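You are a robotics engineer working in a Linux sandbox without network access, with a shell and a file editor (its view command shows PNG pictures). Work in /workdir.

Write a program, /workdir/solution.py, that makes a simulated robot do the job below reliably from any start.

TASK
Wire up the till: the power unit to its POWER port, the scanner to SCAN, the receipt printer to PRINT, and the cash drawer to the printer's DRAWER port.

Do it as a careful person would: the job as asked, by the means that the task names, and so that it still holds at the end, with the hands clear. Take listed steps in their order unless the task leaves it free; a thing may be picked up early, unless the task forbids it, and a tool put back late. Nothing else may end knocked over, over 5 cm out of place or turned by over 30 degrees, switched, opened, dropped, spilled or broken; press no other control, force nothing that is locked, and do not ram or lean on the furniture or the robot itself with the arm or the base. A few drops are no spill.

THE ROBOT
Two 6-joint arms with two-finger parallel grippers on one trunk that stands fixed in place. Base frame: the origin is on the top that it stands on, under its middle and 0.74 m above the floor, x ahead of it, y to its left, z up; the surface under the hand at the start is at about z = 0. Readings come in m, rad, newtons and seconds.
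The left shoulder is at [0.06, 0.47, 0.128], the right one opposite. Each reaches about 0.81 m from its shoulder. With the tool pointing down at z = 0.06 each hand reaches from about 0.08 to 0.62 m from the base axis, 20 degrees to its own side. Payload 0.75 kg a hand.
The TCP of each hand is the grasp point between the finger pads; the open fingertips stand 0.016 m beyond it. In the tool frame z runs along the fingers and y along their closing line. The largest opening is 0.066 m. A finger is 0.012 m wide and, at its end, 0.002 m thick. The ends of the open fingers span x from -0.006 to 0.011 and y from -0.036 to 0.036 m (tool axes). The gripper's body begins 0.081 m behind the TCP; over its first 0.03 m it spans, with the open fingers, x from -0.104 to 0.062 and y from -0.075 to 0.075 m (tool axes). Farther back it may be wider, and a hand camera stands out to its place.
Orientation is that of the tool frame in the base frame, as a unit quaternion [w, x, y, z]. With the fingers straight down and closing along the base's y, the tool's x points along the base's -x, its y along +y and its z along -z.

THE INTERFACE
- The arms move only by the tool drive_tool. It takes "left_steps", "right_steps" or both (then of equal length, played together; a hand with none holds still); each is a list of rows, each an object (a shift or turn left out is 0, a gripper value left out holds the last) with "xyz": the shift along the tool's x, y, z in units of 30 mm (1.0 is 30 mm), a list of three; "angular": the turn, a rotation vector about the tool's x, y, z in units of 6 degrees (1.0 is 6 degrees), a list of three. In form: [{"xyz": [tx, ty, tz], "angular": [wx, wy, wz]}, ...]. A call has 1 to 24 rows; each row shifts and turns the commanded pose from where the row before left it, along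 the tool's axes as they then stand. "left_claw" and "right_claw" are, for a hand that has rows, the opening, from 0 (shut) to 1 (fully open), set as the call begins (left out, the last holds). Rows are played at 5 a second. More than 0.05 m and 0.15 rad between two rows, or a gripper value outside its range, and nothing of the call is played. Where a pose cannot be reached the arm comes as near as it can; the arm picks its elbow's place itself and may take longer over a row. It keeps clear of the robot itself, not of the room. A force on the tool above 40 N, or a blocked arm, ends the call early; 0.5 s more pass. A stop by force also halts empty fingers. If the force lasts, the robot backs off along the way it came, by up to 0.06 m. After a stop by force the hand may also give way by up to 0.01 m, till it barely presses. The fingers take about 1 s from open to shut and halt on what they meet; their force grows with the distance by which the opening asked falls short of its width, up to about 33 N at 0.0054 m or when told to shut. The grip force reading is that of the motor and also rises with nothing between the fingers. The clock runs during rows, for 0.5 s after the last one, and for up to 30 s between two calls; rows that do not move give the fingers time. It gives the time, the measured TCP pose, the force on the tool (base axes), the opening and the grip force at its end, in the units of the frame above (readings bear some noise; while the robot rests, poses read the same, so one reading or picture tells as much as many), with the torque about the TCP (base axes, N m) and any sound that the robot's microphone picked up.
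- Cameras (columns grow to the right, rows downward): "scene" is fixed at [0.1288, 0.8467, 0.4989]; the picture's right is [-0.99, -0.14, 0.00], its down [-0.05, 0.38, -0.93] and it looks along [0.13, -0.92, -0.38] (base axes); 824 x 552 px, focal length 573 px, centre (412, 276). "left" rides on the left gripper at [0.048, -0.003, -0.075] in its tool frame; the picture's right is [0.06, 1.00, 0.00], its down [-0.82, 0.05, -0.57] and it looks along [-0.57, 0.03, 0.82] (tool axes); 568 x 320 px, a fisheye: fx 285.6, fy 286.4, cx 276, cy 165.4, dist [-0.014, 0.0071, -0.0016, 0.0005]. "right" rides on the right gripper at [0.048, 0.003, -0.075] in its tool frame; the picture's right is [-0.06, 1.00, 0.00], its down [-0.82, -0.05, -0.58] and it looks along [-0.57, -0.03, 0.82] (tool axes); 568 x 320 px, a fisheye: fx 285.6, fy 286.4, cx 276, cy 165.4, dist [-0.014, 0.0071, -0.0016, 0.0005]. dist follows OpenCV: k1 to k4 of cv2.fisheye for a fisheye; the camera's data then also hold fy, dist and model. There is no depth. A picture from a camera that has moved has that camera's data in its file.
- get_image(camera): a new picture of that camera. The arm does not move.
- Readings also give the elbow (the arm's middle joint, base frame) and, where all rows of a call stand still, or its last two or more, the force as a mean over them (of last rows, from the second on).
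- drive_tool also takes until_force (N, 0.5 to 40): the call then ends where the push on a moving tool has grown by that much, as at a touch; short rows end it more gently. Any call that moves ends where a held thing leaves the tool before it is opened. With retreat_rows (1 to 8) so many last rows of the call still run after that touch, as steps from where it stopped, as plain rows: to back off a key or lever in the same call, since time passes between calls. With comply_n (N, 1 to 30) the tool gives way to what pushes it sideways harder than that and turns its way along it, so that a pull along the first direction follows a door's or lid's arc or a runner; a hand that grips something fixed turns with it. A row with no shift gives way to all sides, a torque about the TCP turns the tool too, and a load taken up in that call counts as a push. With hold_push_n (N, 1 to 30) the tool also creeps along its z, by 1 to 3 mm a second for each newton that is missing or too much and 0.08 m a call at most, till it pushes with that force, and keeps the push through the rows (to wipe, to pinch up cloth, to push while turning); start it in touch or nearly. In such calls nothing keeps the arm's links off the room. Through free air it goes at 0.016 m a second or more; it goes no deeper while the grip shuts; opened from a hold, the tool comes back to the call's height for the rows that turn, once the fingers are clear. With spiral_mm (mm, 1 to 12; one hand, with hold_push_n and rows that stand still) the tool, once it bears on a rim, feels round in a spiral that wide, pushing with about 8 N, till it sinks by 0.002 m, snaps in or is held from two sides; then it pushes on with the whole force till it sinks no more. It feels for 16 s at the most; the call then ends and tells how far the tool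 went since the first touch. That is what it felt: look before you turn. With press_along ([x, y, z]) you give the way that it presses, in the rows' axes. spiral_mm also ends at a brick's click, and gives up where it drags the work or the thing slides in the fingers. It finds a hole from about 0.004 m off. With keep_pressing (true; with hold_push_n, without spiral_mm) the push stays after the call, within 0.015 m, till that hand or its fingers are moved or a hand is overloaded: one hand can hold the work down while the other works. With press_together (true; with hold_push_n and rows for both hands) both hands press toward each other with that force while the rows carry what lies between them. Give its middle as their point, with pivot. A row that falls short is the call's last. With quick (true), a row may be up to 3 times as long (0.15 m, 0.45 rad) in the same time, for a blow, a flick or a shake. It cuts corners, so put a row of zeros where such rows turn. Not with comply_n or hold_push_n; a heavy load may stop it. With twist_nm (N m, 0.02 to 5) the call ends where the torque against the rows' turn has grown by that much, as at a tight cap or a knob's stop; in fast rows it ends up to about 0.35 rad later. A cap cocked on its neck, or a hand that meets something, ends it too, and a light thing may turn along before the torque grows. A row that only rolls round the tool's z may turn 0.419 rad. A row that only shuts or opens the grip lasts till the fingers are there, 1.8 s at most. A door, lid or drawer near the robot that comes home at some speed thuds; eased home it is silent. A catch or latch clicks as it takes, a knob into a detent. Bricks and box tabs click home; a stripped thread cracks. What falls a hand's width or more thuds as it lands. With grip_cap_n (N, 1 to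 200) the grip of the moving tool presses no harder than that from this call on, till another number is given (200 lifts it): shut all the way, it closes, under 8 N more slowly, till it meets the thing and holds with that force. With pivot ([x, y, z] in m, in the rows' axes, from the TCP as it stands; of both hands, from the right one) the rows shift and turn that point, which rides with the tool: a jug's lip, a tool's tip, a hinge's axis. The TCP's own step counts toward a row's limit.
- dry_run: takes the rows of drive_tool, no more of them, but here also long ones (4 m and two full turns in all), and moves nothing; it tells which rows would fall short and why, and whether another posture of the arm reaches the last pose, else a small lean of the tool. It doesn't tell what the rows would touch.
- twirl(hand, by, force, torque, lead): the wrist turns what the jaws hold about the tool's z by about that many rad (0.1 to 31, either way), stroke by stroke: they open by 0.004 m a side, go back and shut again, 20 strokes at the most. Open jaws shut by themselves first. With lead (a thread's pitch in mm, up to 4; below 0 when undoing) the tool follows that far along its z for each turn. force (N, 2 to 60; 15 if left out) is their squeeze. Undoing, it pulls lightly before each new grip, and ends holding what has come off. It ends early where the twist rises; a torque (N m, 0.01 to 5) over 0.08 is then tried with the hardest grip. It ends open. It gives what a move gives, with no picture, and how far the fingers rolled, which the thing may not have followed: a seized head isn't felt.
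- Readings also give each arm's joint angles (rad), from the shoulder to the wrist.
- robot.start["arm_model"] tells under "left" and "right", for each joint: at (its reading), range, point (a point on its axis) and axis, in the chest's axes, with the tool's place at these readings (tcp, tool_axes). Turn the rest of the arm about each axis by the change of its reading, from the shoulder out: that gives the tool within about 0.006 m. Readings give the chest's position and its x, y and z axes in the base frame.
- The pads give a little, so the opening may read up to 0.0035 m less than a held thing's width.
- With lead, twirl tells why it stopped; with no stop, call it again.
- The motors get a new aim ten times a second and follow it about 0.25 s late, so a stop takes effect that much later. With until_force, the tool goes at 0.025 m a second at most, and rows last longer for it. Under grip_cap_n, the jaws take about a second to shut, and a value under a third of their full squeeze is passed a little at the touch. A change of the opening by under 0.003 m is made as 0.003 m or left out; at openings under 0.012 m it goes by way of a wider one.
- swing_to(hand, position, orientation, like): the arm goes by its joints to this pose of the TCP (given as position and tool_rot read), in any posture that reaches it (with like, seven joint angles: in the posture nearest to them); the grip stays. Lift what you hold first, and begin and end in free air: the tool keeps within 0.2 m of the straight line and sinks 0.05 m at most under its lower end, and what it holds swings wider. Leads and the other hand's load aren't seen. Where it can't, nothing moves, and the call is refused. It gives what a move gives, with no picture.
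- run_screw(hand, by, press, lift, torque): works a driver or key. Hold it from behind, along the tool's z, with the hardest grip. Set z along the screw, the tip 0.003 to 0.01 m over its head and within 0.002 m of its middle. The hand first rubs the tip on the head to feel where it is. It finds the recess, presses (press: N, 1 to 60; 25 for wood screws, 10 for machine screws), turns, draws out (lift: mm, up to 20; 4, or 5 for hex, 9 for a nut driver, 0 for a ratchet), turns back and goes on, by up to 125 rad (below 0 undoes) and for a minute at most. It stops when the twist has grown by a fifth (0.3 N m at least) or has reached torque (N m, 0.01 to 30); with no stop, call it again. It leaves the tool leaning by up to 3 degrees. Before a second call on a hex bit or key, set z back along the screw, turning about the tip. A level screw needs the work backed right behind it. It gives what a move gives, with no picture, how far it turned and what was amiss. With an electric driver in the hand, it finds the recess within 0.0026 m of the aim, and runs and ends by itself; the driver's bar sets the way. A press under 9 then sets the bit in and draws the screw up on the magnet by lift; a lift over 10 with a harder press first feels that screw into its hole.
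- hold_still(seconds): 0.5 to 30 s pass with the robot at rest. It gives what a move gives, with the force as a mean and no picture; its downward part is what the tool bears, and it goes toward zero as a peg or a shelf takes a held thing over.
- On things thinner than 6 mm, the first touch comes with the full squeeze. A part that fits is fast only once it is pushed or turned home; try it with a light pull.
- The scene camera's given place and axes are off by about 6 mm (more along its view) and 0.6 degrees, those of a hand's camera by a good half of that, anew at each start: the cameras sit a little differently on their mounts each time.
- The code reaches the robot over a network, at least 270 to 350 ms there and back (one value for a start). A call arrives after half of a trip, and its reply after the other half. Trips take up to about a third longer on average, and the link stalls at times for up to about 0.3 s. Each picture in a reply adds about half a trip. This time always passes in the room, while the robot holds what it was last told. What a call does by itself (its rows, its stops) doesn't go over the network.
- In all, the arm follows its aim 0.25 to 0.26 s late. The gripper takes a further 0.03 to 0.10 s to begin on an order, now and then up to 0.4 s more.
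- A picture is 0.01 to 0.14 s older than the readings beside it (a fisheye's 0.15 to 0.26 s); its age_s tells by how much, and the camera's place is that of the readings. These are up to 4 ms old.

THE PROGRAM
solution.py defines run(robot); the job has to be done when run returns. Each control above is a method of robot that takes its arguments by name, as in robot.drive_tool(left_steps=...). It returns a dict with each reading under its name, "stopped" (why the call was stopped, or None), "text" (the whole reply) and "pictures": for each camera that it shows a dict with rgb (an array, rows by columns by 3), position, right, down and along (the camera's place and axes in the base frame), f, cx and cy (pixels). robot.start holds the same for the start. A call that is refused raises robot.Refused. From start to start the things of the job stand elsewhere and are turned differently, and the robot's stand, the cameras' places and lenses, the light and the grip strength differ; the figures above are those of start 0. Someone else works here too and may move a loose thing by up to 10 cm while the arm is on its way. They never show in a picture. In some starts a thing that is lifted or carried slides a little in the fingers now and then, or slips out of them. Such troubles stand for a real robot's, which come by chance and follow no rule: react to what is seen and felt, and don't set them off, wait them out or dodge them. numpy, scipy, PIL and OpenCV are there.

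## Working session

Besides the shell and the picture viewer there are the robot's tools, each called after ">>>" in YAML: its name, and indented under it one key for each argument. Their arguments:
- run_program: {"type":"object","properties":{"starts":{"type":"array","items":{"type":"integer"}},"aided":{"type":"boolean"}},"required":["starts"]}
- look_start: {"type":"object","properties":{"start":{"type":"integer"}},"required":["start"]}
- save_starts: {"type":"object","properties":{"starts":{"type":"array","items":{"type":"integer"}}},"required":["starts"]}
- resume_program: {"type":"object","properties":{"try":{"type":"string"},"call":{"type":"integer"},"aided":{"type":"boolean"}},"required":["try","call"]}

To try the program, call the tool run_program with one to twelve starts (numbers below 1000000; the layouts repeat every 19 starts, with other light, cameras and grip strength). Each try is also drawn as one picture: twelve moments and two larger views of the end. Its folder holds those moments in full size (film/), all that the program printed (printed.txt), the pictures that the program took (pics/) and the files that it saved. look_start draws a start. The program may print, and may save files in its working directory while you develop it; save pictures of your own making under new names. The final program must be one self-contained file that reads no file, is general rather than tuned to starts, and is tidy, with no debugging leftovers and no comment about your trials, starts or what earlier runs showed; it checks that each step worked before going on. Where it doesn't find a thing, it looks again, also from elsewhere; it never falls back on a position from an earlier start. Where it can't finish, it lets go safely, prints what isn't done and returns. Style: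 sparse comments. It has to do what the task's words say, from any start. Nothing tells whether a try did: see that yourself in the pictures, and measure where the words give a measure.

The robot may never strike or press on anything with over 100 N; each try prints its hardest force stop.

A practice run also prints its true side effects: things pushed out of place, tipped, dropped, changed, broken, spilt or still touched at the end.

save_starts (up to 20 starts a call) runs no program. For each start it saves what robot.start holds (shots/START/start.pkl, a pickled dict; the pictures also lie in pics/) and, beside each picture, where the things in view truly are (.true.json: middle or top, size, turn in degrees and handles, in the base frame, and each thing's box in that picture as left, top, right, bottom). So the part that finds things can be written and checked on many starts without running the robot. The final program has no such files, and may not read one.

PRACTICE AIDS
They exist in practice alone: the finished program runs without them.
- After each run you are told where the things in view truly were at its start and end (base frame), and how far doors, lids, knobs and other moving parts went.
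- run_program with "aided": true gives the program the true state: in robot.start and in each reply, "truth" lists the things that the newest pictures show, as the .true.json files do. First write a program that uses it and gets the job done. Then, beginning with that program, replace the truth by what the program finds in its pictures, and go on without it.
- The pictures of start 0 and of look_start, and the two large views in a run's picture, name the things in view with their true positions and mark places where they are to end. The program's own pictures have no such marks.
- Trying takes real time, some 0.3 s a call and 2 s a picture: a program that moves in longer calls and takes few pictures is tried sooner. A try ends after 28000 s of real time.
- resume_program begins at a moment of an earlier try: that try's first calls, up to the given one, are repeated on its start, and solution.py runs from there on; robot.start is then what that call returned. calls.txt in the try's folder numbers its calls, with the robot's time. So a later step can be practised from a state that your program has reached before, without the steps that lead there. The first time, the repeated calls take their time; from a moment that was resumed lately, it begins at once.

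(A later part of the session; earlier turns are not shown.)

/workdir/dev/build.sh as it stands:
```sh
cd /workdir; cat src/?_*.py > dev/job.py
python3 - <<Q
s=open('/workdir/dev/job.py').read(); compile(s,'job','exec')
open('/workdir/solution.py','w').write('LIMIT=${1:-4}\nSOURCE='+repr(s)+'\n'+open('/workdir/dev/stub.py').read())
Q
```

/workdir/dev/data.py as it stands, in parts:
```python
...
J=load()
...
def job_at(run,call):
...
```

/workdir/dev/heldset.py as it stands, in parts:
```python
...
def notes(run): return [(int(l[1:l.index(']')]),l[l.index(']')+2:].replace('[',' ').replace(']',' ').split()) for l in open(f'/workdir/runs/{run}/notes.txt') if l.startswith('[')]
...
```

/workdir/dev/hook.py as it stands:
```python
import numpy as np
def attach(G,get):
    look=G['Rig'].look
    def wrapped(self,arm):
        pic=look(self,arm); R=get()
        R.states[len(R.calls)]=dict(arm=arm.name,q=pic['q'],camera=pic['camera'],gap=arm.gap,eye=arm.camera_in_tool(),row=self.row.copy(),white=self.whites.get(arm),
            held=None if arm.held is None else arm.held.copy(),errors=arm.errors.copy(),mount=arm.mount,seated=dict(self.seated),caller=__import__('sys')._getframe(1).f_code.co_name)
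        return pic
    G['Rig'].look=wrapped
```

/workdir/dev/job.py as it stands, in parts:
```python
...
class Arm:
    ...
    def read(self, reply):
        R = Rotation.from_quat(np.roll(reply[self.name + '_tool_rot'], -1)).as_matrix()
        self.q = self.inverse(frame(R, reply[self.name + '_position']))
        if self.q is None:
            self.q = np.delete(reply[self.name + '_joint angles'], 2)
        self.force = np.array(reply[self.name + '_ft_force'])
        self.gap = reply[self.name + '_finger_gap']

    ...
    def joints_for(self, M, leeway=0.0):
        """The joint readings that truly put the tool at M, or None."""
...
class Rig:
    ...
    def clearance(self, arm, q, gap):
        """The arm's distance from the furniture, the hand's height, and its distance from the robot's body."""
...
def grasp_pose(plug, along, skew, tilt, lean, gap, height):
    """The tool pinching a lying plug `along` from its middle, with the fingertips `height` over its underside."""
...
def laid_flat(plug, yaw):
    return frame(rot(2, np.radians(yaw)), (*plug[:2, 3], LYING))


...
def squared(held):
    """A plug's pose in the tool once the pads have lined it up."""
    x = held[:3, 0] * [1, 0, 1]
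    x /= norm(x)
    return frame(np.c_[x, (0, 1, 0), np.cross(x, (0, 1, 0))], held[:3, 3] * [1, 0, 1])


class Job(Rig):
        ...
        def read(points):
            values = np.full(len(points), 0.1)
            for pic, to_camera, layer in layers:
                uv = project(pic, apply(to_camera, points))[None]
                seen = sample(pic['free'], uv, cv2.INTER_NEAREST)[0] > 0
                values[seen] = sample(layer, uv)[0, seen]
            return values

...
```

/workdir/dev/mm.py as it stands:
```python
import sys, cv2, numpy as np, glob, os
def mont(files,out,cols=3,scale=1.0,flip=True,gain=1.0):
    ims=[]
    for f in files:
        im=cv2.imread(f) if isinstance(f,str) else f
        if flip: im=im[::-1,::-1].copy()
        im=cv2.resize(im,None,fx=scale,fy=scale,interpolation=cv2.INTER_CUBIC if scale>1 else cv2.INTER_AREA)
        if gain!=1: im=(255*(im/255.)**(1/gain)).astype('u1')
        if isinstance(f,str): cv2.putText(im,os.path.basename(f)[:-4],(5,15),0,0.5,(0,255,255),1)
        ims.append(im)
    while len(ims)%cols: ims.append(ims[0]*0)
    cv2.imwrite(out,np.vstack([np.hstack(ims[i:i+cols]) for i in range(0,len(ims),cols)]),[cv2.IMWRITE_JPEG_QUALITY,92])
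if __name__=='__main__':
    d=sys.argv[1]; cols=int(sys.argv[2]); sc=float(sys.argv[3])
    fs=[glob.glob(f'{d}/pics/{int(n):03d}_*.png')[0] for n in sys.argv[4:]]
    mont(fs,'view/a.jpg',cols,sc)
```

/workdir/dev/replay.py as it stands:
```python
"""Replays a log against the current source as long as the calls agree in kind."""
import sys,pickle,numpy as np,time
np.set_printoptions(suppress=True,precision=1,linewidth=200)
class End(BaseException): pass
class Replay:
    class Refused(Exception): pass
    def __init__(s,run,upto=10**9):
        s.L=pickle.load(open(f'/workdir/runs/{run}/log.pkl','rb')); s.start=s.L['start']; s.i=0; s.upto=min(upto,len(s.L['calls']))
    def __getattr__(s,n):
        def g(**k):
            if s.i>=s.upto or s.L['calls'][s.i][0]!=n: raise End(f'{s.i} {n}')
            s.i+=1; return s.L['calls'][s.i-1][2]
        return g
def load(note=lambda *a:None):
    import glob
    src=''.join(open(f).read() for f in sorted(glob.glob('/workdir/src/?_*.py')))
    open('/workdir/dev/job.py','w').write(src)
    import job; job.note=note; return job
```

```bash
cd /workdir/dev; cat > pulls.py <<'EOF'
import glob,re,numpy as np
num=lambda s:[float(x) for x in re.findall(r'-?\d+\.?\d*(?:e-?\d+)?',s)]
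for f in sorted(glob.glob('../runs/0[234]*_start*/notes.txt')):
    run=f.split('/')[2]
    if 36<int(run[:3])<47: continue
    L=open(f).read().split('\n'); g=None; p=None; sn=None; side=set()
    for i,l in enumerate(L):
        w=l.split(' ')
        if len(w)<2: continue
        if w[1]=='grasp': g=(w[2],w[3],num(' '.join(w[5:]).replace('inf','99'))); sn=None
        if w[1]=='snag': sn=num(' '.join(w[2:]))[0]
        if w[1]=='pinch': p=num(' '.join(w[2:]))
        if w[1]=='hold' and g:
            v=num(' '.join(w[2:]))
            if len(v)>2 and .013<v[2]<.0145 and g[0] not in side: side.add(g[0]); print(run,w[0],'  FIRST SIDE',g[:2])
        if w[1] in('pull','aside') and g and g[0] not in side:
            s=num(' '.join(w[2:])); nxt=None; ng=None
            for m in L[i+1:]:
                u=m.split(' ')
                if len(u)>2 and u[1]=='grasp' and ng is None: ng=(u[3],num(' '.join(u[5:]).replace('inf','99'))[:5])
                if len(u)>2 and u[1]=='hold': nxt=num(' '.join(u[2:])); break
            h=np.radians(g[2][3]); d=np.array(s[:2])-g[2][:2]; back=-(d[0]*np.cos(h)+d[1]*np.sin(h)); lat=-d[0]*np.sin(h)+d[1]*np.cos(h)
            print(run,'L%d'%(int(run[9:])%19),w[0],w[1],g[0],g[1],'cost',g[2][4],'snag',sn,'len',p and p[1],'back %d lat %d turn %d'%(back,lat,s[3]-g[2][3]),'->',ng and (ng[0],ng[1][4]),nxt and nxt[2:3])
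EOF
python3 pulls.py | cut -c1-170 | tail -90
```

```text
032_start155 L3 [981] pull black PRINTER cost 14.38 snag None len 0.04 back 49 lat 1 turn -1 -> ('PRINTER', 5.176) [0.0163]
032_start155 L3 [1145] pull yellow DRAWER cost 8.999 snag None len 0.04 back 106 lat -28 turn 15 -> ('DRAWER', 4.425) [0.0158]
033_start123 L9 [231] pull black PRINT cost 13.71 snag 0.03 len 0.04 back 125 lat 33 turn -15 -> ('PRINT', 1.279) [0.0139]
033_start123 [260]   FIRST SIDE ('black', 'PRINT')
033_start123 L9 [408] pull yellow DRAWER cost 6.698 snag 0.03 len 0.04 back 50 lat 0 turn 0 -> ('LOCK', 1.056) [0.0158]
033_start126 L12 [81] pull red POWER cost 15.14 snag 0.0 len 0.05 back 90 lat 0 turn 0 -> ('POWER', 0.0) [0.0156]
033_start126 L12 [330] pull yellow LOCK cost 9.323 snag 0.0 len 0.09 back 76 lat -47 turn 31 -> ('LOCK', 9.743) [0.0156]
033_start126 L12 [346] pull yellow LOCK cost 9.743 snag 0.0 len 0.04 back 77 lat -45 turn 29 -> ('LOCK', 0.01668) [0.0156]
033_start126 L12 [400] pull yellow DRAWER cost 5.537 snag 0.0 len 0.08 back 89 lat -1 turn 1 -> ('DRAWER', 0.354) [0.0156]
033_start128 L14 [74] pull red POWER cost 5.986 snag 0.0 len 0.04 back 112 lat -64 turn 30 -> ('POWER', 4.832) [0.0158]
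033_start128 L14 [242] pull blue SCANNER cost 99.0 snag 0.0 len 0.06 back 49 lat -2 turn 2 -> ('SCANNER', 0.0) [0.0158]
033_start128 L14 [391] pull black PRINTER cost 5.834 snag 0.0 len 0.05 back 43 lat 24 turn -29 -> ('PRINTER', 0.02371) [0.0158]
033_start129 L15 [318] pull yellow DRAWER cost 6.219 snag 0.03 len 0.05 back 60 lat 34 turn -30 -> ('DRAWER', 4.101) [0.0158]
033_start174 L3 [49] pull red OUT cost 6.309 snag 0.0 len 0.08 back 125 lat 33 turn -15 -> ('OUT', 1.75) [0.0158]
033_start174 L3 [339] pull black PRINTER cost 6.063 snag 0.0 len 0.06 back 50 lat 0 turn 0 -> ('PRINTER', 4.155) [0.0158]
033_start174 L3 [439] pull yellow DRAWER cost 1.923 snag 0.03 len 0.08 back 110 lat -2 turn 1 -> ('DRAWER', 0.9155) [0.0158]
033_start193 L3 [51] pull red OUT cost 6.252 snag 0.0 len 0.08 back 125 lat 33 turn -15 -> ('OUT', 1.036) [0.0157]
033_start193 L3 [293] pull blue SCANNER cost 99.0 snag 0.0 len 0.05 back 60 lat -34 turn 30 -> ('SCANNER', 0.0) [0.0157]
033_start193 L3 [414] pull black PRINTER cost 7.772 snag 0.0 len 0.04 back 49 lat 1 turn -1 -> ('PRINTER', 2.892) [0.0157]
033_start193 L3 [526] pull yellow DRAWER cost 1.581 snag 0.03 len 0.06 back 50 lat 0 turn 0 -> ('DRAWER', 0.8963) [0.0159]
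033_start212 L3 [49] pull red OUT cost 6.262 snag 0.0 len 0.05 back 125 lat 33 turn -15 -> ('OUT', 0.2346) [0.0159]
033_start212 L3 [171] pull red OUT cost 8.541 snag 0.0 len 0.05 back 72 lat -82 turn 48 -> ('OUT', 0.02558) [0.0159]
033_start212 L3 [325] pull red OUT cost 8.257 snag 0.0 len 0.04 back 43 lat -24 turn 30 -> ('OUT', 0.07857) [0.0159]
033_start212 L3 [537] pull black PRINTER cost 7.658 snag 0.0 len 0.04 back 49 lat 1 turn -1 -> ('PRINTER', 2.052) [0.0159]
033_start212 L3 [633] pull yellow DRAWER cost 0.6779 snag 0.03 len 0.06 back 49 lat 0 turn 0 -> ('DRAWER', 0.5817) [0.0159]
033_start231 L3 [49] pull red OUT cost 6.158 snag 0.0 len 0.09 back 126 lat 31 turn -13 -> ('OUT', 0.09732) [0.0158]
033_start231 L3 [202] pull blue SCANNER cost 6.434 snag 0.0 len 0.04 back 43 lat 24 turn -30 -> ('SCANNER', 1.033) [0.0161]
033_start231 L3 [383] pull black PRINTER cost 7.847 snag 0.0 len 0.04 back 50 lat 1 turn -1 -> ('PRINTER', 4.188) [0.0158]
033_start231 L3 [484] pull yellow DRAWER cost 2.088 snag 0.03 len 0.05 back 49 lat -1 turn 1 -> ('DRAWER', 0.1448) [0.0158]
035_start144 L11 [92] pull red POWER cost 7.461 snag 0.0 len 0.04 back 45 lat -77 turn 60 -> ('POWER', 3.1) [0.0161]
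035_start144 L11 [362] pull yellow DRAWER cost 0.9039 snag 0.07 len 0.08 back 89 lat -5 turn 3 -> ('DRAWER', 0.09599) [0.0159]
035_start146 L13 [95] pull red POWER cost 6.094 snag 0.0 len 0.07 back 67 lat -111 turn 58 -> ('POWER', 0.004675) [0.0139]
035_start146 [130]   FIRST SIDE ('red', 'POWER')
035_start148 L15 [188] pull black PRINT cost 0.7612 snag 0.11 len 0.13 back 78 lat 103 turn -53 -> ('PRINT', 1.141) [0.0159]
035_start148 L15 [201] pull black PRINT cost 1.141 snag 0.12 len 0.15 back 93 lat 104 turn -48 -> ('PRINT', 0.8964) [0.0159]
035_start151 L18 [88] pull red POWER cost 8.228 snag 0.0 len 0.13 back 93 lat -58 turn 31 -> ('POWER', 0.009117) [0.0158]
035_start151 L18 [264] pull black PRINT cost 99.0 snag 0.04 len 0.07 back 67 lat 43 turn -32 -> ('PRINT', 0.7233) [0.0158]
035_start151 L18 [362] pull yellow LOCK cost 7.045 snag 0.0 len 0.04 back 35 lat -60 turn 60 -> ('LOCK', 2.571) [0.0159]
035_start151 L18 [418] pull yellow DRAWER cost 99.0 snag 0.0 len 0.1 back 68 lat 15 turn -12 -> ('DRAWER', 0.6689) [0.0158]
035_start153 L1 [199] pull black PRINT cost 2.836 snag 0.07 len 0.08 back 73 lat 51 turn -34 -> ('PRINT', 2.619) [0.0158]
035_start153 L1 [244] pull black PRINT cost 2.619 snag 0.06 len 0.07 back 72 lat 34 turn -25 -> ('PRINT', 0.6667) [0.0158]
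035_start153 L1 [374] pull yellow DRAWER cost 99.0 snag 0.0 len 0.08 back 90 lat -1 turn 1 -> ('DRAWER', 0.9504) [0.0158]
035_start153 L1 [392] pull yellow DRAWER cost 0.9504 snag 0.1 len 0.11 back 96 lat -71 turn 36 -> ('DRAWER', 0.0) [0.0158]
035_start154 L2 [298] pull yellow DRAWER cost 3.263 snag 0.03 len 0.05 back 43 lat 25 turn -30 -> ('DRAWER', 0.08428) [0.0159]
035_start159 L7 [74] pull red POWER cost 18.16 snag 0.0 len 0.04 back 50 lat 1 turn -1 -> ('POWER', 0.001308) [0.0158]
035_start159 L7 [315] pull yellow DRAWER cost 0.0953 snag 0.14 len 0.15 back 178 lat 21 turn -6 -> ('DRAWER', 0.961) [0.0158]
035_start161 L9 [112] pull red POWER cost 5.704 snag 0.0 len 0.04 back 109 lat 2 turn -1 -> ('POWER', 1.381) [0.0156]
035_start161 L9 [254] pull black PRINT cost 3.13 snag 0.03 len 0.04 back 69 lat 0 turn 0 -> ('PRINT', 2.051) [0.0156]
035_start161 L9 [274] pull black PRINT cost 2.051 snag 0.03 len 0.04 back 48 lat -12 turn 14 -> ('PRINT', 0.368) [0.0156]
035_start161 L9 [348] pull black PRINTER cost 6.286 snag 0.0 len 0.05 back 95 lat -54 turn 30 -> ('PRINTER', 0.01027) [0.0156]
035_start165 L13 [96] pull red OUT cost 99.0 snag 0.0 len 0.07 back 109 lat 0 turn 0 -> ('OUT', 0.0) [0.0158]
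035_start167 L15 [190] pull black PRINT cost 0.6431 snag 0.11 len 0.15 back 84 lat 98 turn -49 -> ('PRINT', 0.3628) [0.016]
035_start167 L15 [297] pull yellow DRAWER cost 0.0 snag 0.03 len 0.04 back 69 lat 0 turn 0 -> ('LOCK', 0.01508) [0.0158]
035_start167 L15 [352] pull yellow DRAWER cost 3.061 snag 0.03 len 0.04 back 49 lat 0 turn 0 -> ('DRAWER', 0.142) [0.0158]
035_start167 L15 [373] pull yellow DRAWER cost 0.142 snag 0.11 len 0.12 back 129 lat -14 turn 6 -> ('DRAWER', 0.114) [0.0158]
035_start170 L18 [189] pull black PRINT cost 0.6 snag 0.15 len 0.16 back 160 lat -57 turn 19 -> ('PRINT', 4.001) [0.0159]
035_start170 L18 [210] pull black PRINT cost 4.001 snag 0.03 len 0.04 back 50 lat 0 turn 0 -> ('PRINT', 0.06628) [0.0159]
035_start170 L18 [312] pull yellow LOCK cost 5.699 snag 0.0 len 0.04 back 34 lat -60 turn 60 -> ('LOCK', 0.1779) [0.0159]
035_start170 L18 [372] pull yellow DRAWER cost 99.0 snag 0.0 len 0.05 back 90 lat 0 turn 0 -> ('DRAWER', 0.6583) [0.0159]
035_start180 L9 [129] pull blue SCANNER cost 5.649 snag 0.0 len 0.08 back 52 lat 46 turn -41 -> ('SCANNER', 99.0) [0.0157]
035_start180 L9 [148] pull blue SCANNER cost 99.0 snag 0.0 len 0.1 back 23 lat 44 turn -62 -> ('SCANNER', 99.0) [0.0157]
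035_start180 L9 [170] pull blue SCANNER cost 99.0 snag 0.0 len 0.04 back 49 lat 0 turn 0 -> ('SCANNER', 4.698) [0.0157]
035_start180 L9 [268] pull black PRINT cost 14.57 snag 0.03 len 0.04 back 70 lat 0 turn 0 -> ('PRINT', 0.0) [0.0157]
035_start180 L9 [369] pull black PRINTER cost 6.095 snag 0.0 len 0.04 back 95 lat -55 turn 29 -> ('PRINTER', 0.009266) [0.0157]
035_start180 L9 [452] pull yellow DRAWER cost 0.0006176 snag 0.03 len 0.04 back 69 lat 0 turn 0 -> ('LOCK', 1.061) [0.0159]
035_start180 L9 [516] pull yellow DRAWER cost 0.7586 snag 0.14 len 0.16 back 54 lat 150 turn -69 -> ('DRAWER', 6.357) [0.0157]
035_start180 L9 [535] pull yellow DRAWER cost 6.357 snag 0.03 len 0.04 back 49 lat 0 turn 0 -> ('DRAWER', 0.9181) [0.0157]
047_start145 L12 [81] pull red POWER cost 16.66 snag 0.0 len 0.04 back 90 lat 0 turn 0 -> ('POWER', 0.0) [0.0158]
047_start145 L12 [333] pull yellow DRAWER cost 6.429 snag 0.03 len 0.05 back 69 lat -1 turn 1 -> ('DRAWER', 0.5299) [0.0158]
047_start145 L12 [351] pull yellow DRAWER cost 0.5299 snag 0.12 len 0.13 back 98 lat -99 turn 45 -> ('DRAWER', 0.0364) [0.0158]
047_start147 L14 [265] pull black PRINTER cost 6.271 snag 0.0 len 0.04 back 43 lat 25 turn -30 -> ('PRINTER', 0.026) [0.0159]
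047_start149 L16 [99] pull red POWER cost 7.804 snag 0.0 len 0.08 back 86 lat -26 turn 16 -> ('POWER', 1.762) [0.0158]
047_start150 L17 [258] pull yellow DRAWER cost 0.0 snag 0.08 len 0.09 back 117 lat 23 turn -11 -> ('DRAWER', 0.8528) [0.0157]
047_start163 L11 [89] pull red POWER cost 7.754 snag 0.0 len 0.04 back 48 lat -12 turn 15 -> ('POWER', 0.05628) [0.0159]
047_start163 L11 [266] pull black PRINT cost 1.0 snag 0.15 len 0.16 back 186 lat 33 turn -10 -> ('PRINT', 0.0536) [0.0159]
047_start163 L11 [287] pull black PRINT cost 0.0536 snag 0.05 len 0.06 back 69 lat 0 turn 0 -> ('PRINT', 0.04898) [0.0159]
047_start163 L11 [381] pull yellow DRAWER cost 6.509 snag 0.03 len 0.05 back 106 lat -28 turn 15 -> ('DRAWER', 0.2901) [0.0159]
047_start171 L0 [302] pull yellow DRAWER cost 99.0 snag 0.0 len 0.08 back 89 lat -3 turn 2 -> ('DRAWER', 0.7215) [0.0159]
047_start171 L0 [320] pull yellow DRAWER cost 0.7215 snag 0.1 len 0.11 back 97 lat -70 turn 35 -> ('DRAWER', 0.03653) [0.0159]
047_start175 L4 [90] pull red POWER cost 8.975 snag 0.0 len 0.04 back 106 lat -106 turn 45 -> ('POWER', 0.01856) [0.0158]
047_start175 L4 [358] pull yellow DRAWER cost 6.817 snag 0.03 len 0.04 back 110 lat 0 turn 0 -> ('DRAWER', 0.9591) [0.0158]
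047_start177 L6 [375] pull yellow DRAWER cost 0.6797 snag 0.03 len 0.04 back 70 lat 0 turn 0 -> ('DRAWER', 0.2935) [0.0158]
047_start208 L18 [134] pull blue SCANNER cost 7.696 snag 0.0 len 0.1 back 62 lat 30 turn -26 -> ('SCANNER', 0.02652) [0.0139]
047_start208 [159]   FIRST SIDE ('blue', 'SCANNER')
047_start208 [399]   FIRST SIDE ('black', 'PRINTER')
047_start208 L18 [621] pull yellow LOCK cost 5.528 snag 0.0 len 0.04 back 35 lat -60 turn 60 -> ('LOCK', 0.0007757) [0.0158]
047_start208 L18 [690] pull yellow DRAWER cost 99.0 snag 0.03 len 0.14 back 84 lat 69 turn -39 -> ('DRAWER', 0.5279) [0.0158]
047_start288 L3 [51] pull red OUT cost 6.188 snag 0.0 len 0.07 back 125 lat 33 turn -15 -> ('OUT', 0.3942) [0.0158]
047_start288 L3 [295] pull black PRINTER cost 6.764 snag 0.0 len 0.04 back 49 lat 1 turn -1 -> ('PRINTER', 2.375) [0.0158]
047_start288 L3 [394] pull yellow DRAWER cost 1.307 snag 0.03 len 0.05 back 129 lat 0 turn 0 -> ('DRAWER', 2.013) [0.0158]
```

```bash
cd /workdir/dev; python3 pulls.py > /tmp/p.txt; grep -c pull /tmp/p.txt; grep -B1 "FIRST SIDE" /tmp/p.txt | cut -c1-170; grep aside /tmp/p.txt | cut -c1-150; grep -n "" ../runs/047_start208/notes.txt | grep -E "^\w+:\[1(3[0-9]|4[0-9]|5[0-9])\]" | cut -c1-130; cat mv.py
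```

```text
107
031_start96 L1 [308] pull yellow DRAWER cost 99.0 snag None len 0.08 back 69 lat -5 turn 4 -> ('DRAWER', 1.274) [0.0205]
031_start96 [351]   FIRST SIDE ('yellow', 'DRAWER')
--
033_start123 L9 [231] pull black PRINT cost 13.71 snag 0.03 len 0.04 back 125 lat 33 turn -15 -> ('PRINT', 1.279) [0.0139]
033_start123 [260]   FIRST SIDE ('black', 'PRINT')
--
035_start146 L13 [95] pull red POWER cost 6.094 snag 0.0 len 0.07 back 67 lat -111 turn 58 -> ('POWER', 0.004675) [0.0139]
035_start146 [130]   FIRST SIDE ('red', 'POWER')
--
047_start208 L18 [134] pull blue SCANNER cost 7.696 snag 0.0 len 0.1 back 62 lat 30 turn -26 -> ('SCANNER', 0.02652) [0.0139]
047_start208 [159]   FIRST SIDE ('blue', 'SCANNER')
047_start208 [399]   FIRST SIDE ('black', 'PRINTER')
77:[130] grasp blue SCANNER left [350.2 324.1   4.9] 80.08 7.696 [56.1 32.  -8. ]
78:[130] snag 0
79:[130] pinch 2 0.1 [339.9 224.9   2. ] 80.08 [80.1 10.   0. ]
80:[134] pull [309.1 267.4   7.5] 54.08
81:[137] descent [ 0.1 -0.8  0.6] [ 1.  -2.2  7.2]
82:[138] gap 0.0027
83:[139] pulling 0.0027 [ 2.2 -1.5 -1.9]
84:[140] pulling 0.0027 [ 0.1  0.4 -2.7]
85:[141] pulling 0.0027 [ 4.  -3.8 -0.3]
86:[142] pulling 0.0027 [ 1.4 -0.6  2.7]
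87:[146] options [(2.9, 'l', [0.281, 0.302], 66, 'SCANNER'), (16.7, 'r', [0.281, 0.302], 66, 'SCANNER'), (9.9, 'l', [0.314, -0.095
88:[150] grasp blue SCANNER left [280.7 303.4   6.6] 65.96 0.02652 [66. 32.  0.]
89:[153] hover [ 0.9 -0.   0.5 -4.   1.4 -4.6] 0.85
90:[156] descent [-0.   0.3 -0.6] [ 0.1 -0.7  1.9]
91:[157] gap 0.0139
92:[159] held 0.0139 [   1.6   -0.6   -0.5    1.8 -179.5   -0.1] 7
93:[159] hold 7 0 0.0139 0
94:[159] TROUBLE the fingers do not hold the plug alone and squarely
"""mv.py cols scale run:call ..."""
import sys,glob,pickle,cv2,numpy as np; sys.path.insert(0,'/workdir/dev')
from mm import mont
ims=[]; last=None
for a in sys.argv[3:]:
    r,cs=a.split(':'); r=r if '_' in r else r.replace('.','_start')
    L=pickle.load(open(f'/workdir/runs/{r}/log.pkl','rb'))
    for i in map(int,cs.split(',')):
        while L['calls'][i-1][0]!='get_image': i-=1
        for nm,p in L['calls'][i-1][2]['pictures'].items():
            im=p['rgb'][::-1,::-1,::-1].copy(); cv2.putText(im,f'{r} {i} {nm[0]}',(5,20),0,.7,(0,255,255),2); ims.append(im)
mont(ims,'/workdir/view/a.jpg',int(sys.argv[1]),float(sys.argv[2]),flip=False)
```

```bash
cd /workdir/dev; python3 mv.py 3 0.95 047.208:105,110,120,128,130,144,146,148,150,185,187,277
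```

```text
(no output)
```

View /workdir/view/a.jpg

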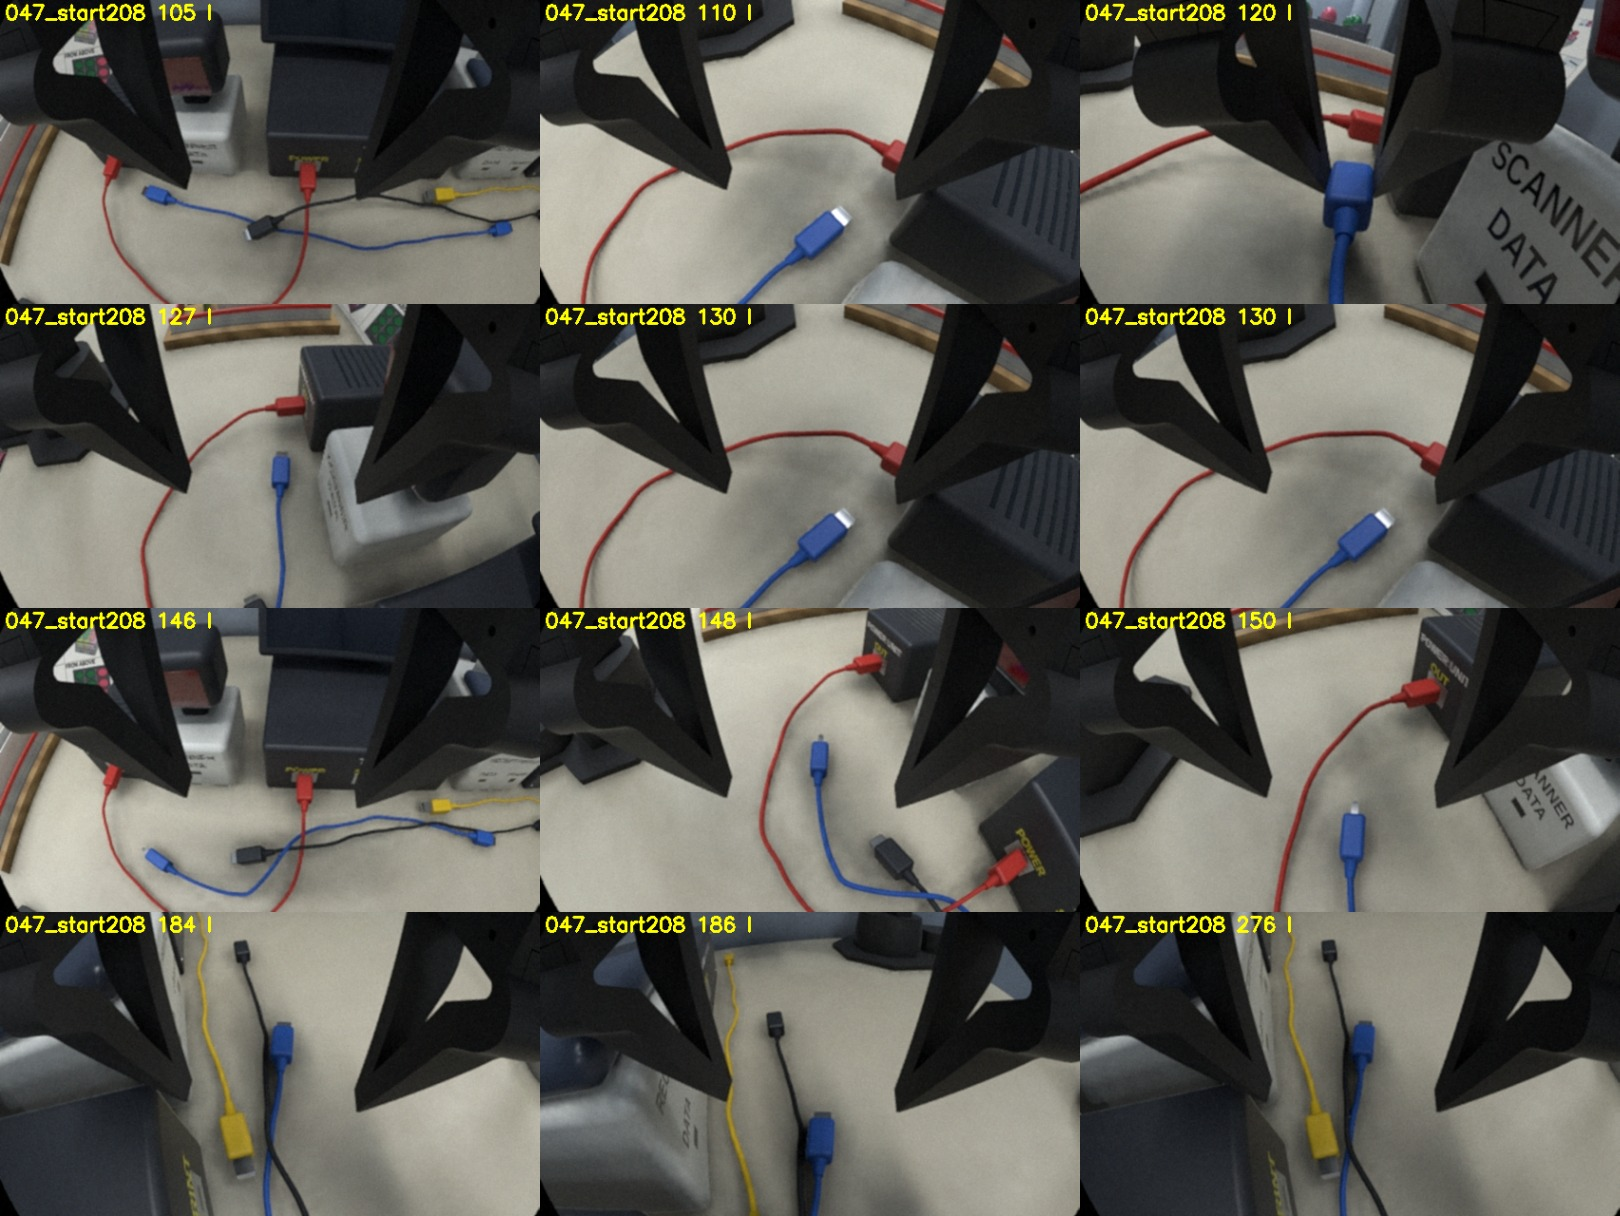

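```bash
cd /workdir/dev; for r in 035_start146:90:200 033_start123:225:400; do IFS=: read a b c <<< "$r"; echo $a; awk -v b=$b -v c=$c '{n=substr($1,2)+0} n>=b&&n<=c' ../runs/$a/notes.txt | grep -E "roll|TROUBLE|grasp|hold |pull |aside" | cut -c1-130; done; awk '{n=substr($1,2)+0} n>=590' ../runs/047_start208/notes.txt | grep -E "roll|grasp|hold |pull |aside|TROUBLE [^t]" | cut -c1-130 | head -50; cat rb.sh; cat stubr.py
```

```text
035_start146
[93] grasp red POWER left [289.3 -15.   10. ] -94.23 6.094 [-82.2  32.    0. ]
[95] pull [183.6  60.8   7.5] -35.66
[121] grasp red POWER left [136.8  39.1   7.6] -80.38 0.004675 [-80.4  32.    0. ]
[130] hold 1 0 0.0139 0
[130] TROUBLE the fingers do not hold the plug alone and squarely
[149] grasp red POWER left [135.4  38.8   7.3] -84.17 4.694 [-96.2  32.    0. ]
[158] hold 29 0 0.0139 0.006045
[158] TROUBLE the fingers do not hold the plug alone and squarely
[175] grasp red POWER left [134.9  38.4   7.2] -105.1 7.582 [-105.1   32.     0. ]
[177] pull [148.   86.6   7.5] -105.1
033_start123
[229] grasp black PRINT left [211.1 153.2   6.9] 119.2 13.71 [95.2 32.   0. ]
[231] pull [243.   27.1   7.5] 104.2
[251] grasp black PRINT right [214.2 109.3   7.5] 118.3 1.279 [118.3  32.    0. ]
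[260] hold 9 0 0.0139 0
[260] TROUBLE the fingers do not hold the plug alone and squarely
[273] grasp black PRINT right [212.9 110.4   7.5] 119.5 5.293 [119.5  32.    0. ]
[282] hold 12 0 0.0139 0.005247
[282] TROUBLE the fingers do not hold the plug alone and squarely
[294] grasp black PRINT left [210.3 110.9   6.2] 118.5 10.07 [106.5  32.    8. ]
[298] pull [196.8  62.7   7.5] 74.42
[315] grasp black PRINT left [246.6  38.5   8.5] 52.89 1.558 [52.9 32.   0. ]
[318] pull [155.3 -22.8   7.5] 33.9
[340] grasp black PRINT left [141.7  -2.8   7.7] 42.69 0.38 [42.7 32.   0. ]
[350] hold 29 0 0.0158 0.0009844
[386] grasp yellow LOCK right [ 260.7 -434.8    3.5] -88.01 1 [-88.  32.   8.]
[396] hold 32 0 0.0162 0.001254
[396] TROUBLE the fingers do not hold the plug alone and squarely
[590] grasp black PRINTER left [ 248.7 -150.4    9.6] -162.5 inf None
[595] pull [279.1 -44.6   7.5] -106
[618] grasp yellow LOCK right [ 372.7 -481.4    4.3] -88.86 5.528 [-100.9   16.     8. ]
[621] pull [ 311.4 -447.6    7.5] -28.86
[645] grasp yellow LOCK right [ 262.9 -464.9    3.2] -112.1 0.0007757 [-112.1   32.     0. ]
[655] hold 30 0 0.0158 0.000473
[687] grasp yellow DRAWER right [378.  -12.5   8.1] 92.88 inf None
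[690] pull [ 312.4 -100.8    7.5] 53.41
[707] grasp yellow DRAWER right [ 328.3 -110.8    4.5] 25.18 0.5279 [25.2 32.   0. ]
[717] hold 35 0 0.0158 0.0004034
[752] TROUBLE no plug is home in PRINT
[763] grasp blue SCAN left [345.7  17.    6.6] -92.98 11.63 [-81.  32.   8.]
[765] pull [308.4  98.9   7.5] -65.48
[781] grasp blue SCANNER left [292.5  43.8   9.8] -70.12 0.3407 [-70.1  32.    0. ]
[790] hold -6 0 0.0197 0
[790] TROUBLE the fingers do not hold the plug alone and squarely
[799] grasp blue SCANNER left [291.   50.5   9.5] -66 4.07 [-66.  32.   0.]
[808] hold 3 0 0.0212 0
[808] TROUBLE the fingers do not hold the plug alone and squarely
[817] grasp blue SCAN left [250.9 -22.9   6.7] -158.3 10.01 [-158.3   32.     0. ]
[819] pull [269.4 126.    7.5] -97.08
[837] grasp blue SCAN left [315.  107.    9.8] -82.92 1.06 [-70.9  32.    0. ]
[847] hold 28 0 0.0158 0.001907
[880] grasp blue SCANNER left [209.5 110.3   6.9] 149.4 inf None
[882] pull [253.7  86.7   7.5] 151.9
[900] grasp blue SCANNER left [231.7  55.3   7.2] 177.3 2.345 [-182.7   28.    -8. ]
[910] hold 15 0 0.0139 0.002764
[910] TROUBLE the fingers do not hold the plug alone and squarely
[921] grasp blue SCANNER left [229.3  54.    7.2] -179.1 6.001 [-167.1   28.     0. ]
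[930] hold 4 0 0.0139 0
[930] TROUBLE the fingers do not hold the plug alone and squarely
[941] grasp blue SCANNER left [228.   49.6   7.5] -175.4 10.22 [-175.4   28.    -8. ]
[943] pull [267.9  79.7   7.5] -142.9
[960] grasp blue SCANNER left [242.3 104.6   8. ] 160 4.89 [-176.   24.   -8.]
[969] hold 13 0 0.0139 0.003404
[969] TROUBLE the fingers do not hold the plug alone and squarely
[980] grasp blue SCANNER left [234.9  99.2   7.6] 165.4 8.253 [-194.6   24.   -16. ]
[990] hold 15 0 0.0141 0.006279
[990] TROUBLE the fingers do not hold the plug alone and squarely
[1001] grasp blue SCANNER left [231.8 100.    7.7] 163.3 12.39 [-172.7   24.    -8. ]
[1003] pull [266.9  64.4   7.5] 134.6
[1146] grasp black PRINTER right [245.4 -49.5   7.3] -130.3 4.369 [-106.3   28.    -8. ]
[1157] hold 33 0 0.016 0.002016
[1386] TROUBLE stopped in row 6 (right hand): the force on the tool passed its limit at 46 N (the readings are from after the stop
# rb.sh RUN CALL [seated dict] [limit]
cd /workdir; sh dev/build.sh ${4:-5}; (echo "RESUME=('$1',$2); SEATED=${3:-dict()}"; cat dev/stubr.py) >> solution.py
# resumed variant
_run=run
def run(robot):
    global R
    import resume,data,pickle
    name,call=RESUME
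    R=Log(robot); N[0]=0
    old=resume.resumed(robot,name,call); job=_G['Job'](data.Fake(data.states(name)['start'])); job.robot=R
    job.row,job.seated=old.row,dict(old.seated)
    for a,b in zip(job.arms,old.arms):
        a.__dict__.update(b.__dict__); a.held=None
        if b in old.whites: job.whites[a]=old.whites[b]
    job.seated.update(SEATED)
    try:
        for lead in _G['LEADS']: job.connect(*lead)
        job.check_all(); print(job.seated)
    except Abort: print('aborted')
    finally: R.save(); open('notes.txt','w').write('\n'.join(R.notes)+'\n')
```

```bash
cd /workdir/dev; awk '{n=substr($1,2)+0} n>=175&&n<=240' ../runs/035_start146/notes.txt | grep -E "roll|TROUBLE|grasp|hold |pull |aside" | cut -c1-130; cat resume.py; cat sv.py; python3 mv.py 3 0.95 035.146:91,93,119,121,175,200 047.208:330,337,347,386,388,390
```

```text
[175] grasp red POWER left [134.9  38.4   7.2] -105.1 7.582 [-105.1   32.     0. ]
[177] pull [148.   86.6   7.5] -105.1
[203] grasp red POWER left [146.8  85.    6.9] -85.75 0.4498 [-85.7  28.    0. ]
[212] hold 34 0 0.0158 0.001415
[239] grasp blue SCANNER left [257.3 317.1   5.9] 97.15 0 [97.1 32.  -0. ]
from data import *
import st
def resumed(robot,run,call):
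    job,L=job_at(run,call); job.robot=robot
    for i,a,P,r in st.aims(L):
        if i>call: break
        arm=getattr(job,a.name); arm.aim=a.q.copy() if r['stopped'] else a.inverse(P[-1])
    for i,s in L['states'].items():
        if i<=call and s['white'] is not None: job.whites[getattr(job,s['arm'])]=s['white']
    return job
"""sv.py run [x0 x1 y0 y1]: all scene pictures of a run, cropped"""
import pickle,cv2,numpy as np,sys
L=pickle.load(open(f'/workdir/runs/{sys.argv[1]}/log.pkl','rb')); b=list(map(int,sys.argv[2:6])) or [290,620,190,430]
ims=[]
for i,(n,k,c) in enumerate(L['calls']):
    if n=='get_image' and k['camera']=='scene':
        im=c['pictures']['scene']['rgb'][b[2]:b[3],b[0]:b[1],::-1].copy()
        im=cv2.resize((255*(im/255)**.75).astype('u1'),(520,380),interpolation=cv2.INTER_CUBIC); cv2.putText(im,str(i+1),(5,24),0,.9,(0,255,255),2); ims.append(im)
while len(ims)%3: ims.append(ims[0]*0)
cv2.imwrite('/workdir/view/a.jpg',np.vstack([np.hstack(ims[i:i+3]) for i in range(0,len(ims),3)])); print(len(ims))
```

View /workdir/view/a.jpg

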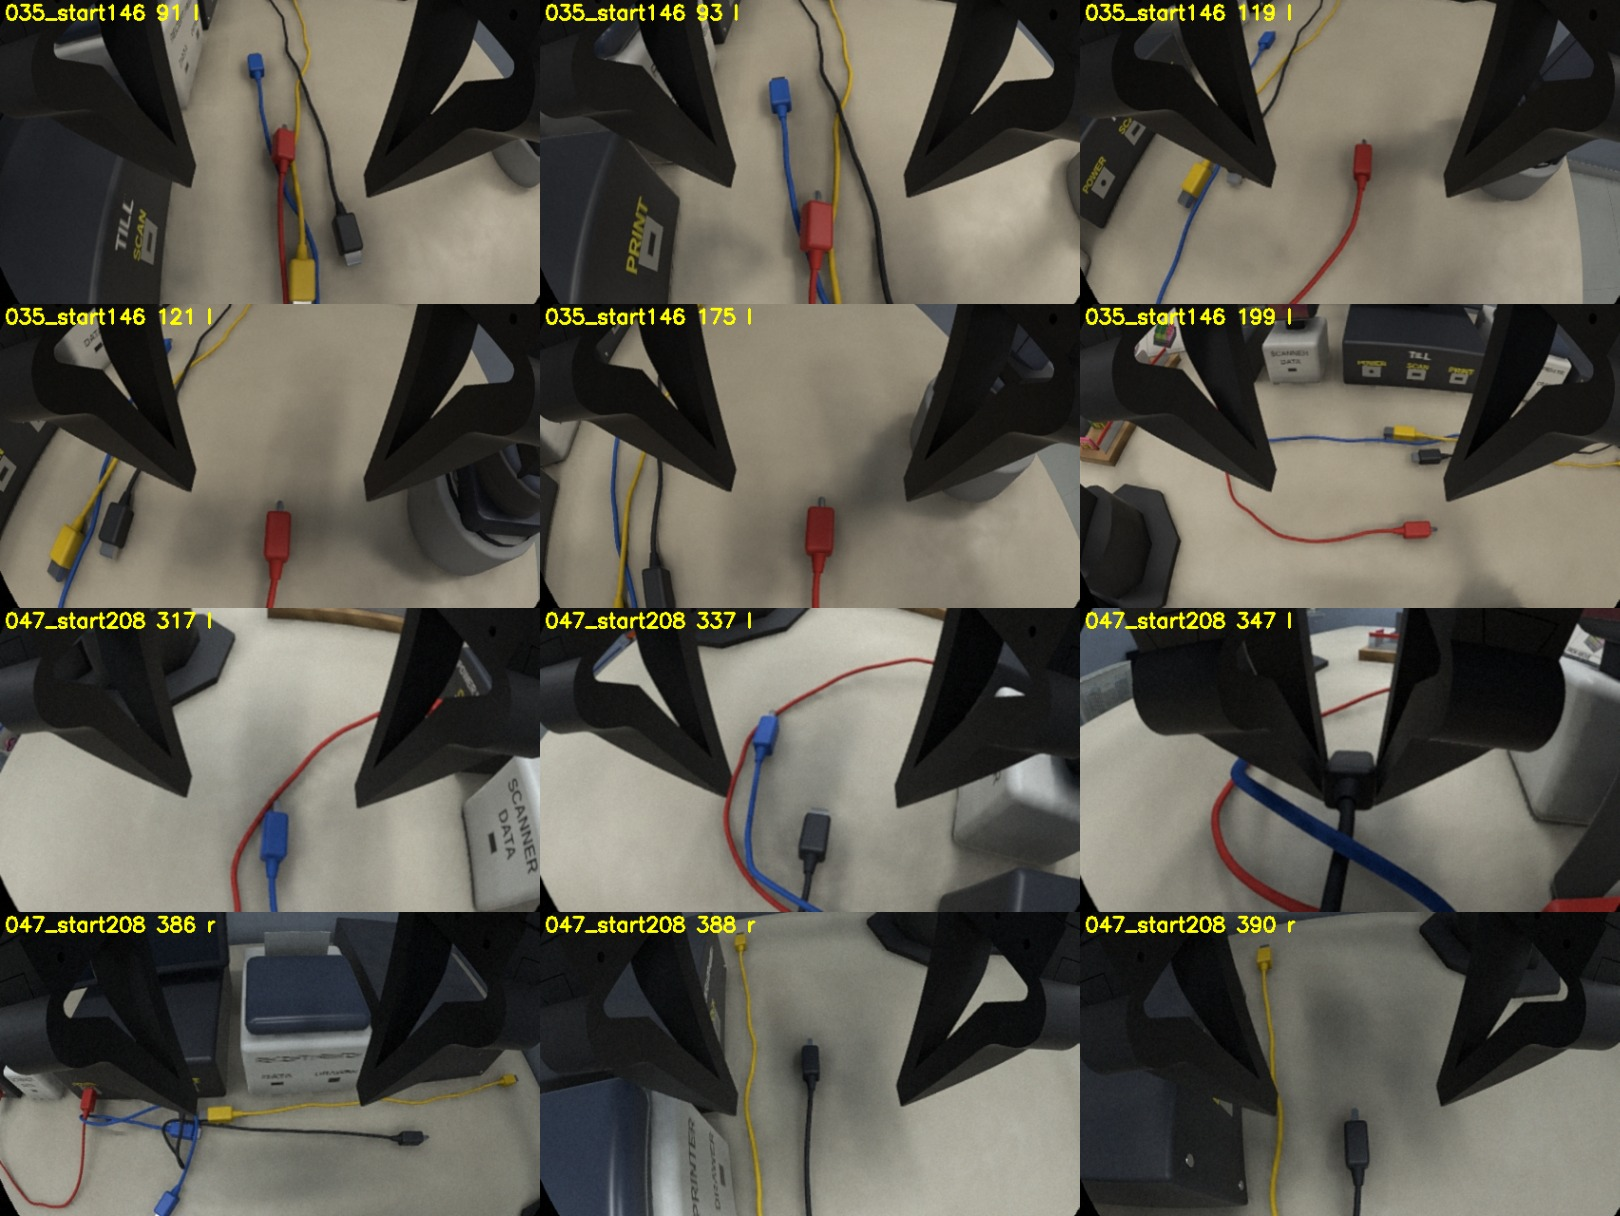

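```bash
cd /workdir/dev; cat > t_roll2.py <<'EOF'
from data import *
import itertools
job,L=job_at('047_start208',150)
job.seated=dict(OUT='red',POWER='red')
sh,fr,rot,inv=J.shift,J.frame,J.rot,J.inv
def ok(arm,x,y,h,side,H,Lr,tilt):
    spot=J.laid_flat(sh(x,y),h); g=J.grasp_pose(spot,-.003,0,tilt,0,.027,.002); held=J.squared(inv(g)@spot)
    way=np.vstack([np.linspace(a,b,6) for a,b in (((0.02,0),(H,0.5)),((H,0.5),(H,Lr)),((H,Lr),(0.025,0.95)))])
    path=[]
    for z,a in way:
        q=arm.joints_for(sh(z=z)@spot@fr(rot(0,side*a))@inv(held))
        if q is None: return False
        path.append(q)
    return abs(np.diff(path,axis=0)).max()<.8 and all(np.all(job.clearance(arm,q,.027)>(.025,.004,.03)) for q in path)
for h in range(-180,180,30):
    print('heading',h)
    for x in (.3,.24,.18,.12):
        row=''
        for y in np.arange(.42,-.43,-.06):
            s=''
            for arm in job.arms:
                for side in (1,-1):
                    s+=(arm.name[0].upper() if side>0 else arm.name[0]) if any(ok(arm,x,y,h,side,H,1.6,t) for H in (.12,.2) for t in (20,5,35)) else '.'
            row+=s+' '
        print('  %.2f'%x,row)
EOF
python3 t_roll2.py
```

```text
heading -180
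  0.30 .... .... .... .... .... .... .... .... .... .... .... .... .... .... .... 
  0.24 .... .... .... .... .... .... .... .... .... .... .... .... .... .... .... 
  0.18 .... .... .... .... .... .... .... .... .... .... .... .... .... .... .... 
  0.12 .... .... .... .... .... .... .... .... .... .... .... .... .... .... .... 
heading -150
  0.30 .... .... .... .... .... .... .... .... .... .... .... .... .... .... .... 
  0.24 .... .... .... .... .... .... .... .... .... .... .... .... ..R. .... .... 
  0.18 .... .... .... .... .... .... .... .... .... .... .... .... .... .... .... 
  0.12 .... .... .... .... L... L... L... .... .... .... .... .... .... .... .... 
heading -120
  0.30 .... .... .... .... L... .... L... L... .... .... .... .... .... .... .... 
  0.24 .... .... .... L... L... L... L... L... L... L... .... .... .... .... .... 
  0.18 .... .... .... L... L... L... L... L... L... L... .... .... .... .... .... 
  0.12 .... .... .... Ll.. Ll.. Ll.. Ll.. .l.. .l.. .... L... ..R. .... .... .... 
heading -90
  0.30 .... .... .... .... .... .... L... L... L... .... .... .... .... .... .... 
  0.24 .... .... L... L... L... L... L... L... L... L... L... .... .... .... .... 
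  0.18 .... .... .... Ll.. L... L... Ll.. Ll.. .l.. .l.. L... .... .... .... .... 
  0.12 .... .... .l.. Ll.. Ll.. Ll.. .l.. .l.. .l.. .l.. .l.. ...r .... .... .... 
heading -60
  0.30 L... .... L... L... L... L... L... L... L... L... .... .... .... .... .... 
  0.24 .... L... L... L... L... L... L... Ll.. Ll.. L... .... .... .... .... .... 
  0.18 .... .... Ll.. Ll.. Ll.. Ll.. Ll.. Ll.. .l.. .l.. .l.. .... .... .... .... 
  0.12 .... .... .... Ll.. Ll.. .l.. .l.. .l.. .l.. .l.. .l.. .... .... .... .... 
heading -30
  0.30 L... L... L... L... L... L... L... L... .... .... .... .... .... .... .... 
  0.24 .... Ll.. Ll.. Ll.. Ll.. Ll.. Ll.. Ll.. .l.. .l.. .... .... .... .... .... 
  0.18 .... .... Ll.. Ll.. Ll.. .l.. .l.. .l.. .l.. .l.. .... .... .... .... .... 
  0.12 .... .... .... Ll.. .l.. .l.. .l.. .l.. .l.. .l.. .... .... .... .... .... 
heading 0
  0.30 L... Ll.. Ll.. Ll.. Ll.. .... .... .... .... .... .... ...r ...r ...r .... 
  0.24 L... L... Ll.. Ll.. .l.. .l.. .l.. .... ..R. ..R. .... .... ...r .... .... 
  0.18 .... .... .... .l.. .l.. .l.. .... .... .... .... .... .... .... .... .... 
  0.12 .... .... .... .... .... .... .... .... .... .... .... .... .... .... .... 
heading 30
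  0.30 .... .l.. .... .... .... .... .... ...r ...r ...r ...r ...r ...r ...r .... 
  0.24 .... .... .... .... .... ..R. ..R. ..Rr ..Rr ..Rr ...r ...r ...r .... .... 
  0.18 .... .... .... .... .... ..R. ..R. ..R. ..R. ..R. ...r ...r .... .... .... 
  0.12 .... .... .... .... .... ..R. ..R. ..R. ..R. ..R. .... .... .... .... .... 
heading 60
  0.30 .... .... .... .... .... ...r ...r ...r ...r ...r ...r ...r .... .... .... 
  0.24 .... .... .... .... ..R. ..Rr ..Rr ...r ...r ...r ...r ...r .... .... .... 
  0.18 .... .... .... .... ..R. ..R. ..R. ..R. ..Rr ..Rr ..Rr ...r .... .... .... 
  0.12 .... .... .... .... ..R. ..R. ..R. ..R. ..R. ..R. ..Rr ...r .... .... .... 
heading 90
  0.30 .... .... .... .... .... .... ...r ...r .... .... .... .... .... .... .... 
  0.24 .... .... .... .... ...r ...r ...r ...r ...r ...r ...r .... .... .... .... 
  0.18 .... .... .... .... ...r ..R. ..R. ..Rr ..Rr ..Rr ..Rr .... .... .... .... 
  0.12 .... .... .... L... L.R. L.R. L.R. L.R. ..R. ..Rr ..Rr .... .... .... .... 
heading 120
  0.30 .... .... .... .... .... .... ...r ...r ...r .... .... .... .... .... .... 
  0.24 .... .... .... .... .... ...r ...r ...r ...r ...r .... .... .... .... .... 
  0.18 .... .... .... .... .... ...r ...r ...r ...r ...r .... .... .... .... .... 
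  0.12 .... .... .... .l.. ...r .... ..R. ..R. ..Rr ..Rr .... .... .... .... .... 
heading 150
  0.30 .... .... .... .... .... .... .... .... .... .... .... .... .... .... .... 
  0.24 .... .... .... .... .... .... .... .... .... .... .... .... .... .... .... 
  0.18 .... .... .l.. .... .... .... .... .... .... .... .... .... .... .... .... 
  0.12 .... .... .... .... .... .... .... .... .... .... .... .... .... .... .... 
```

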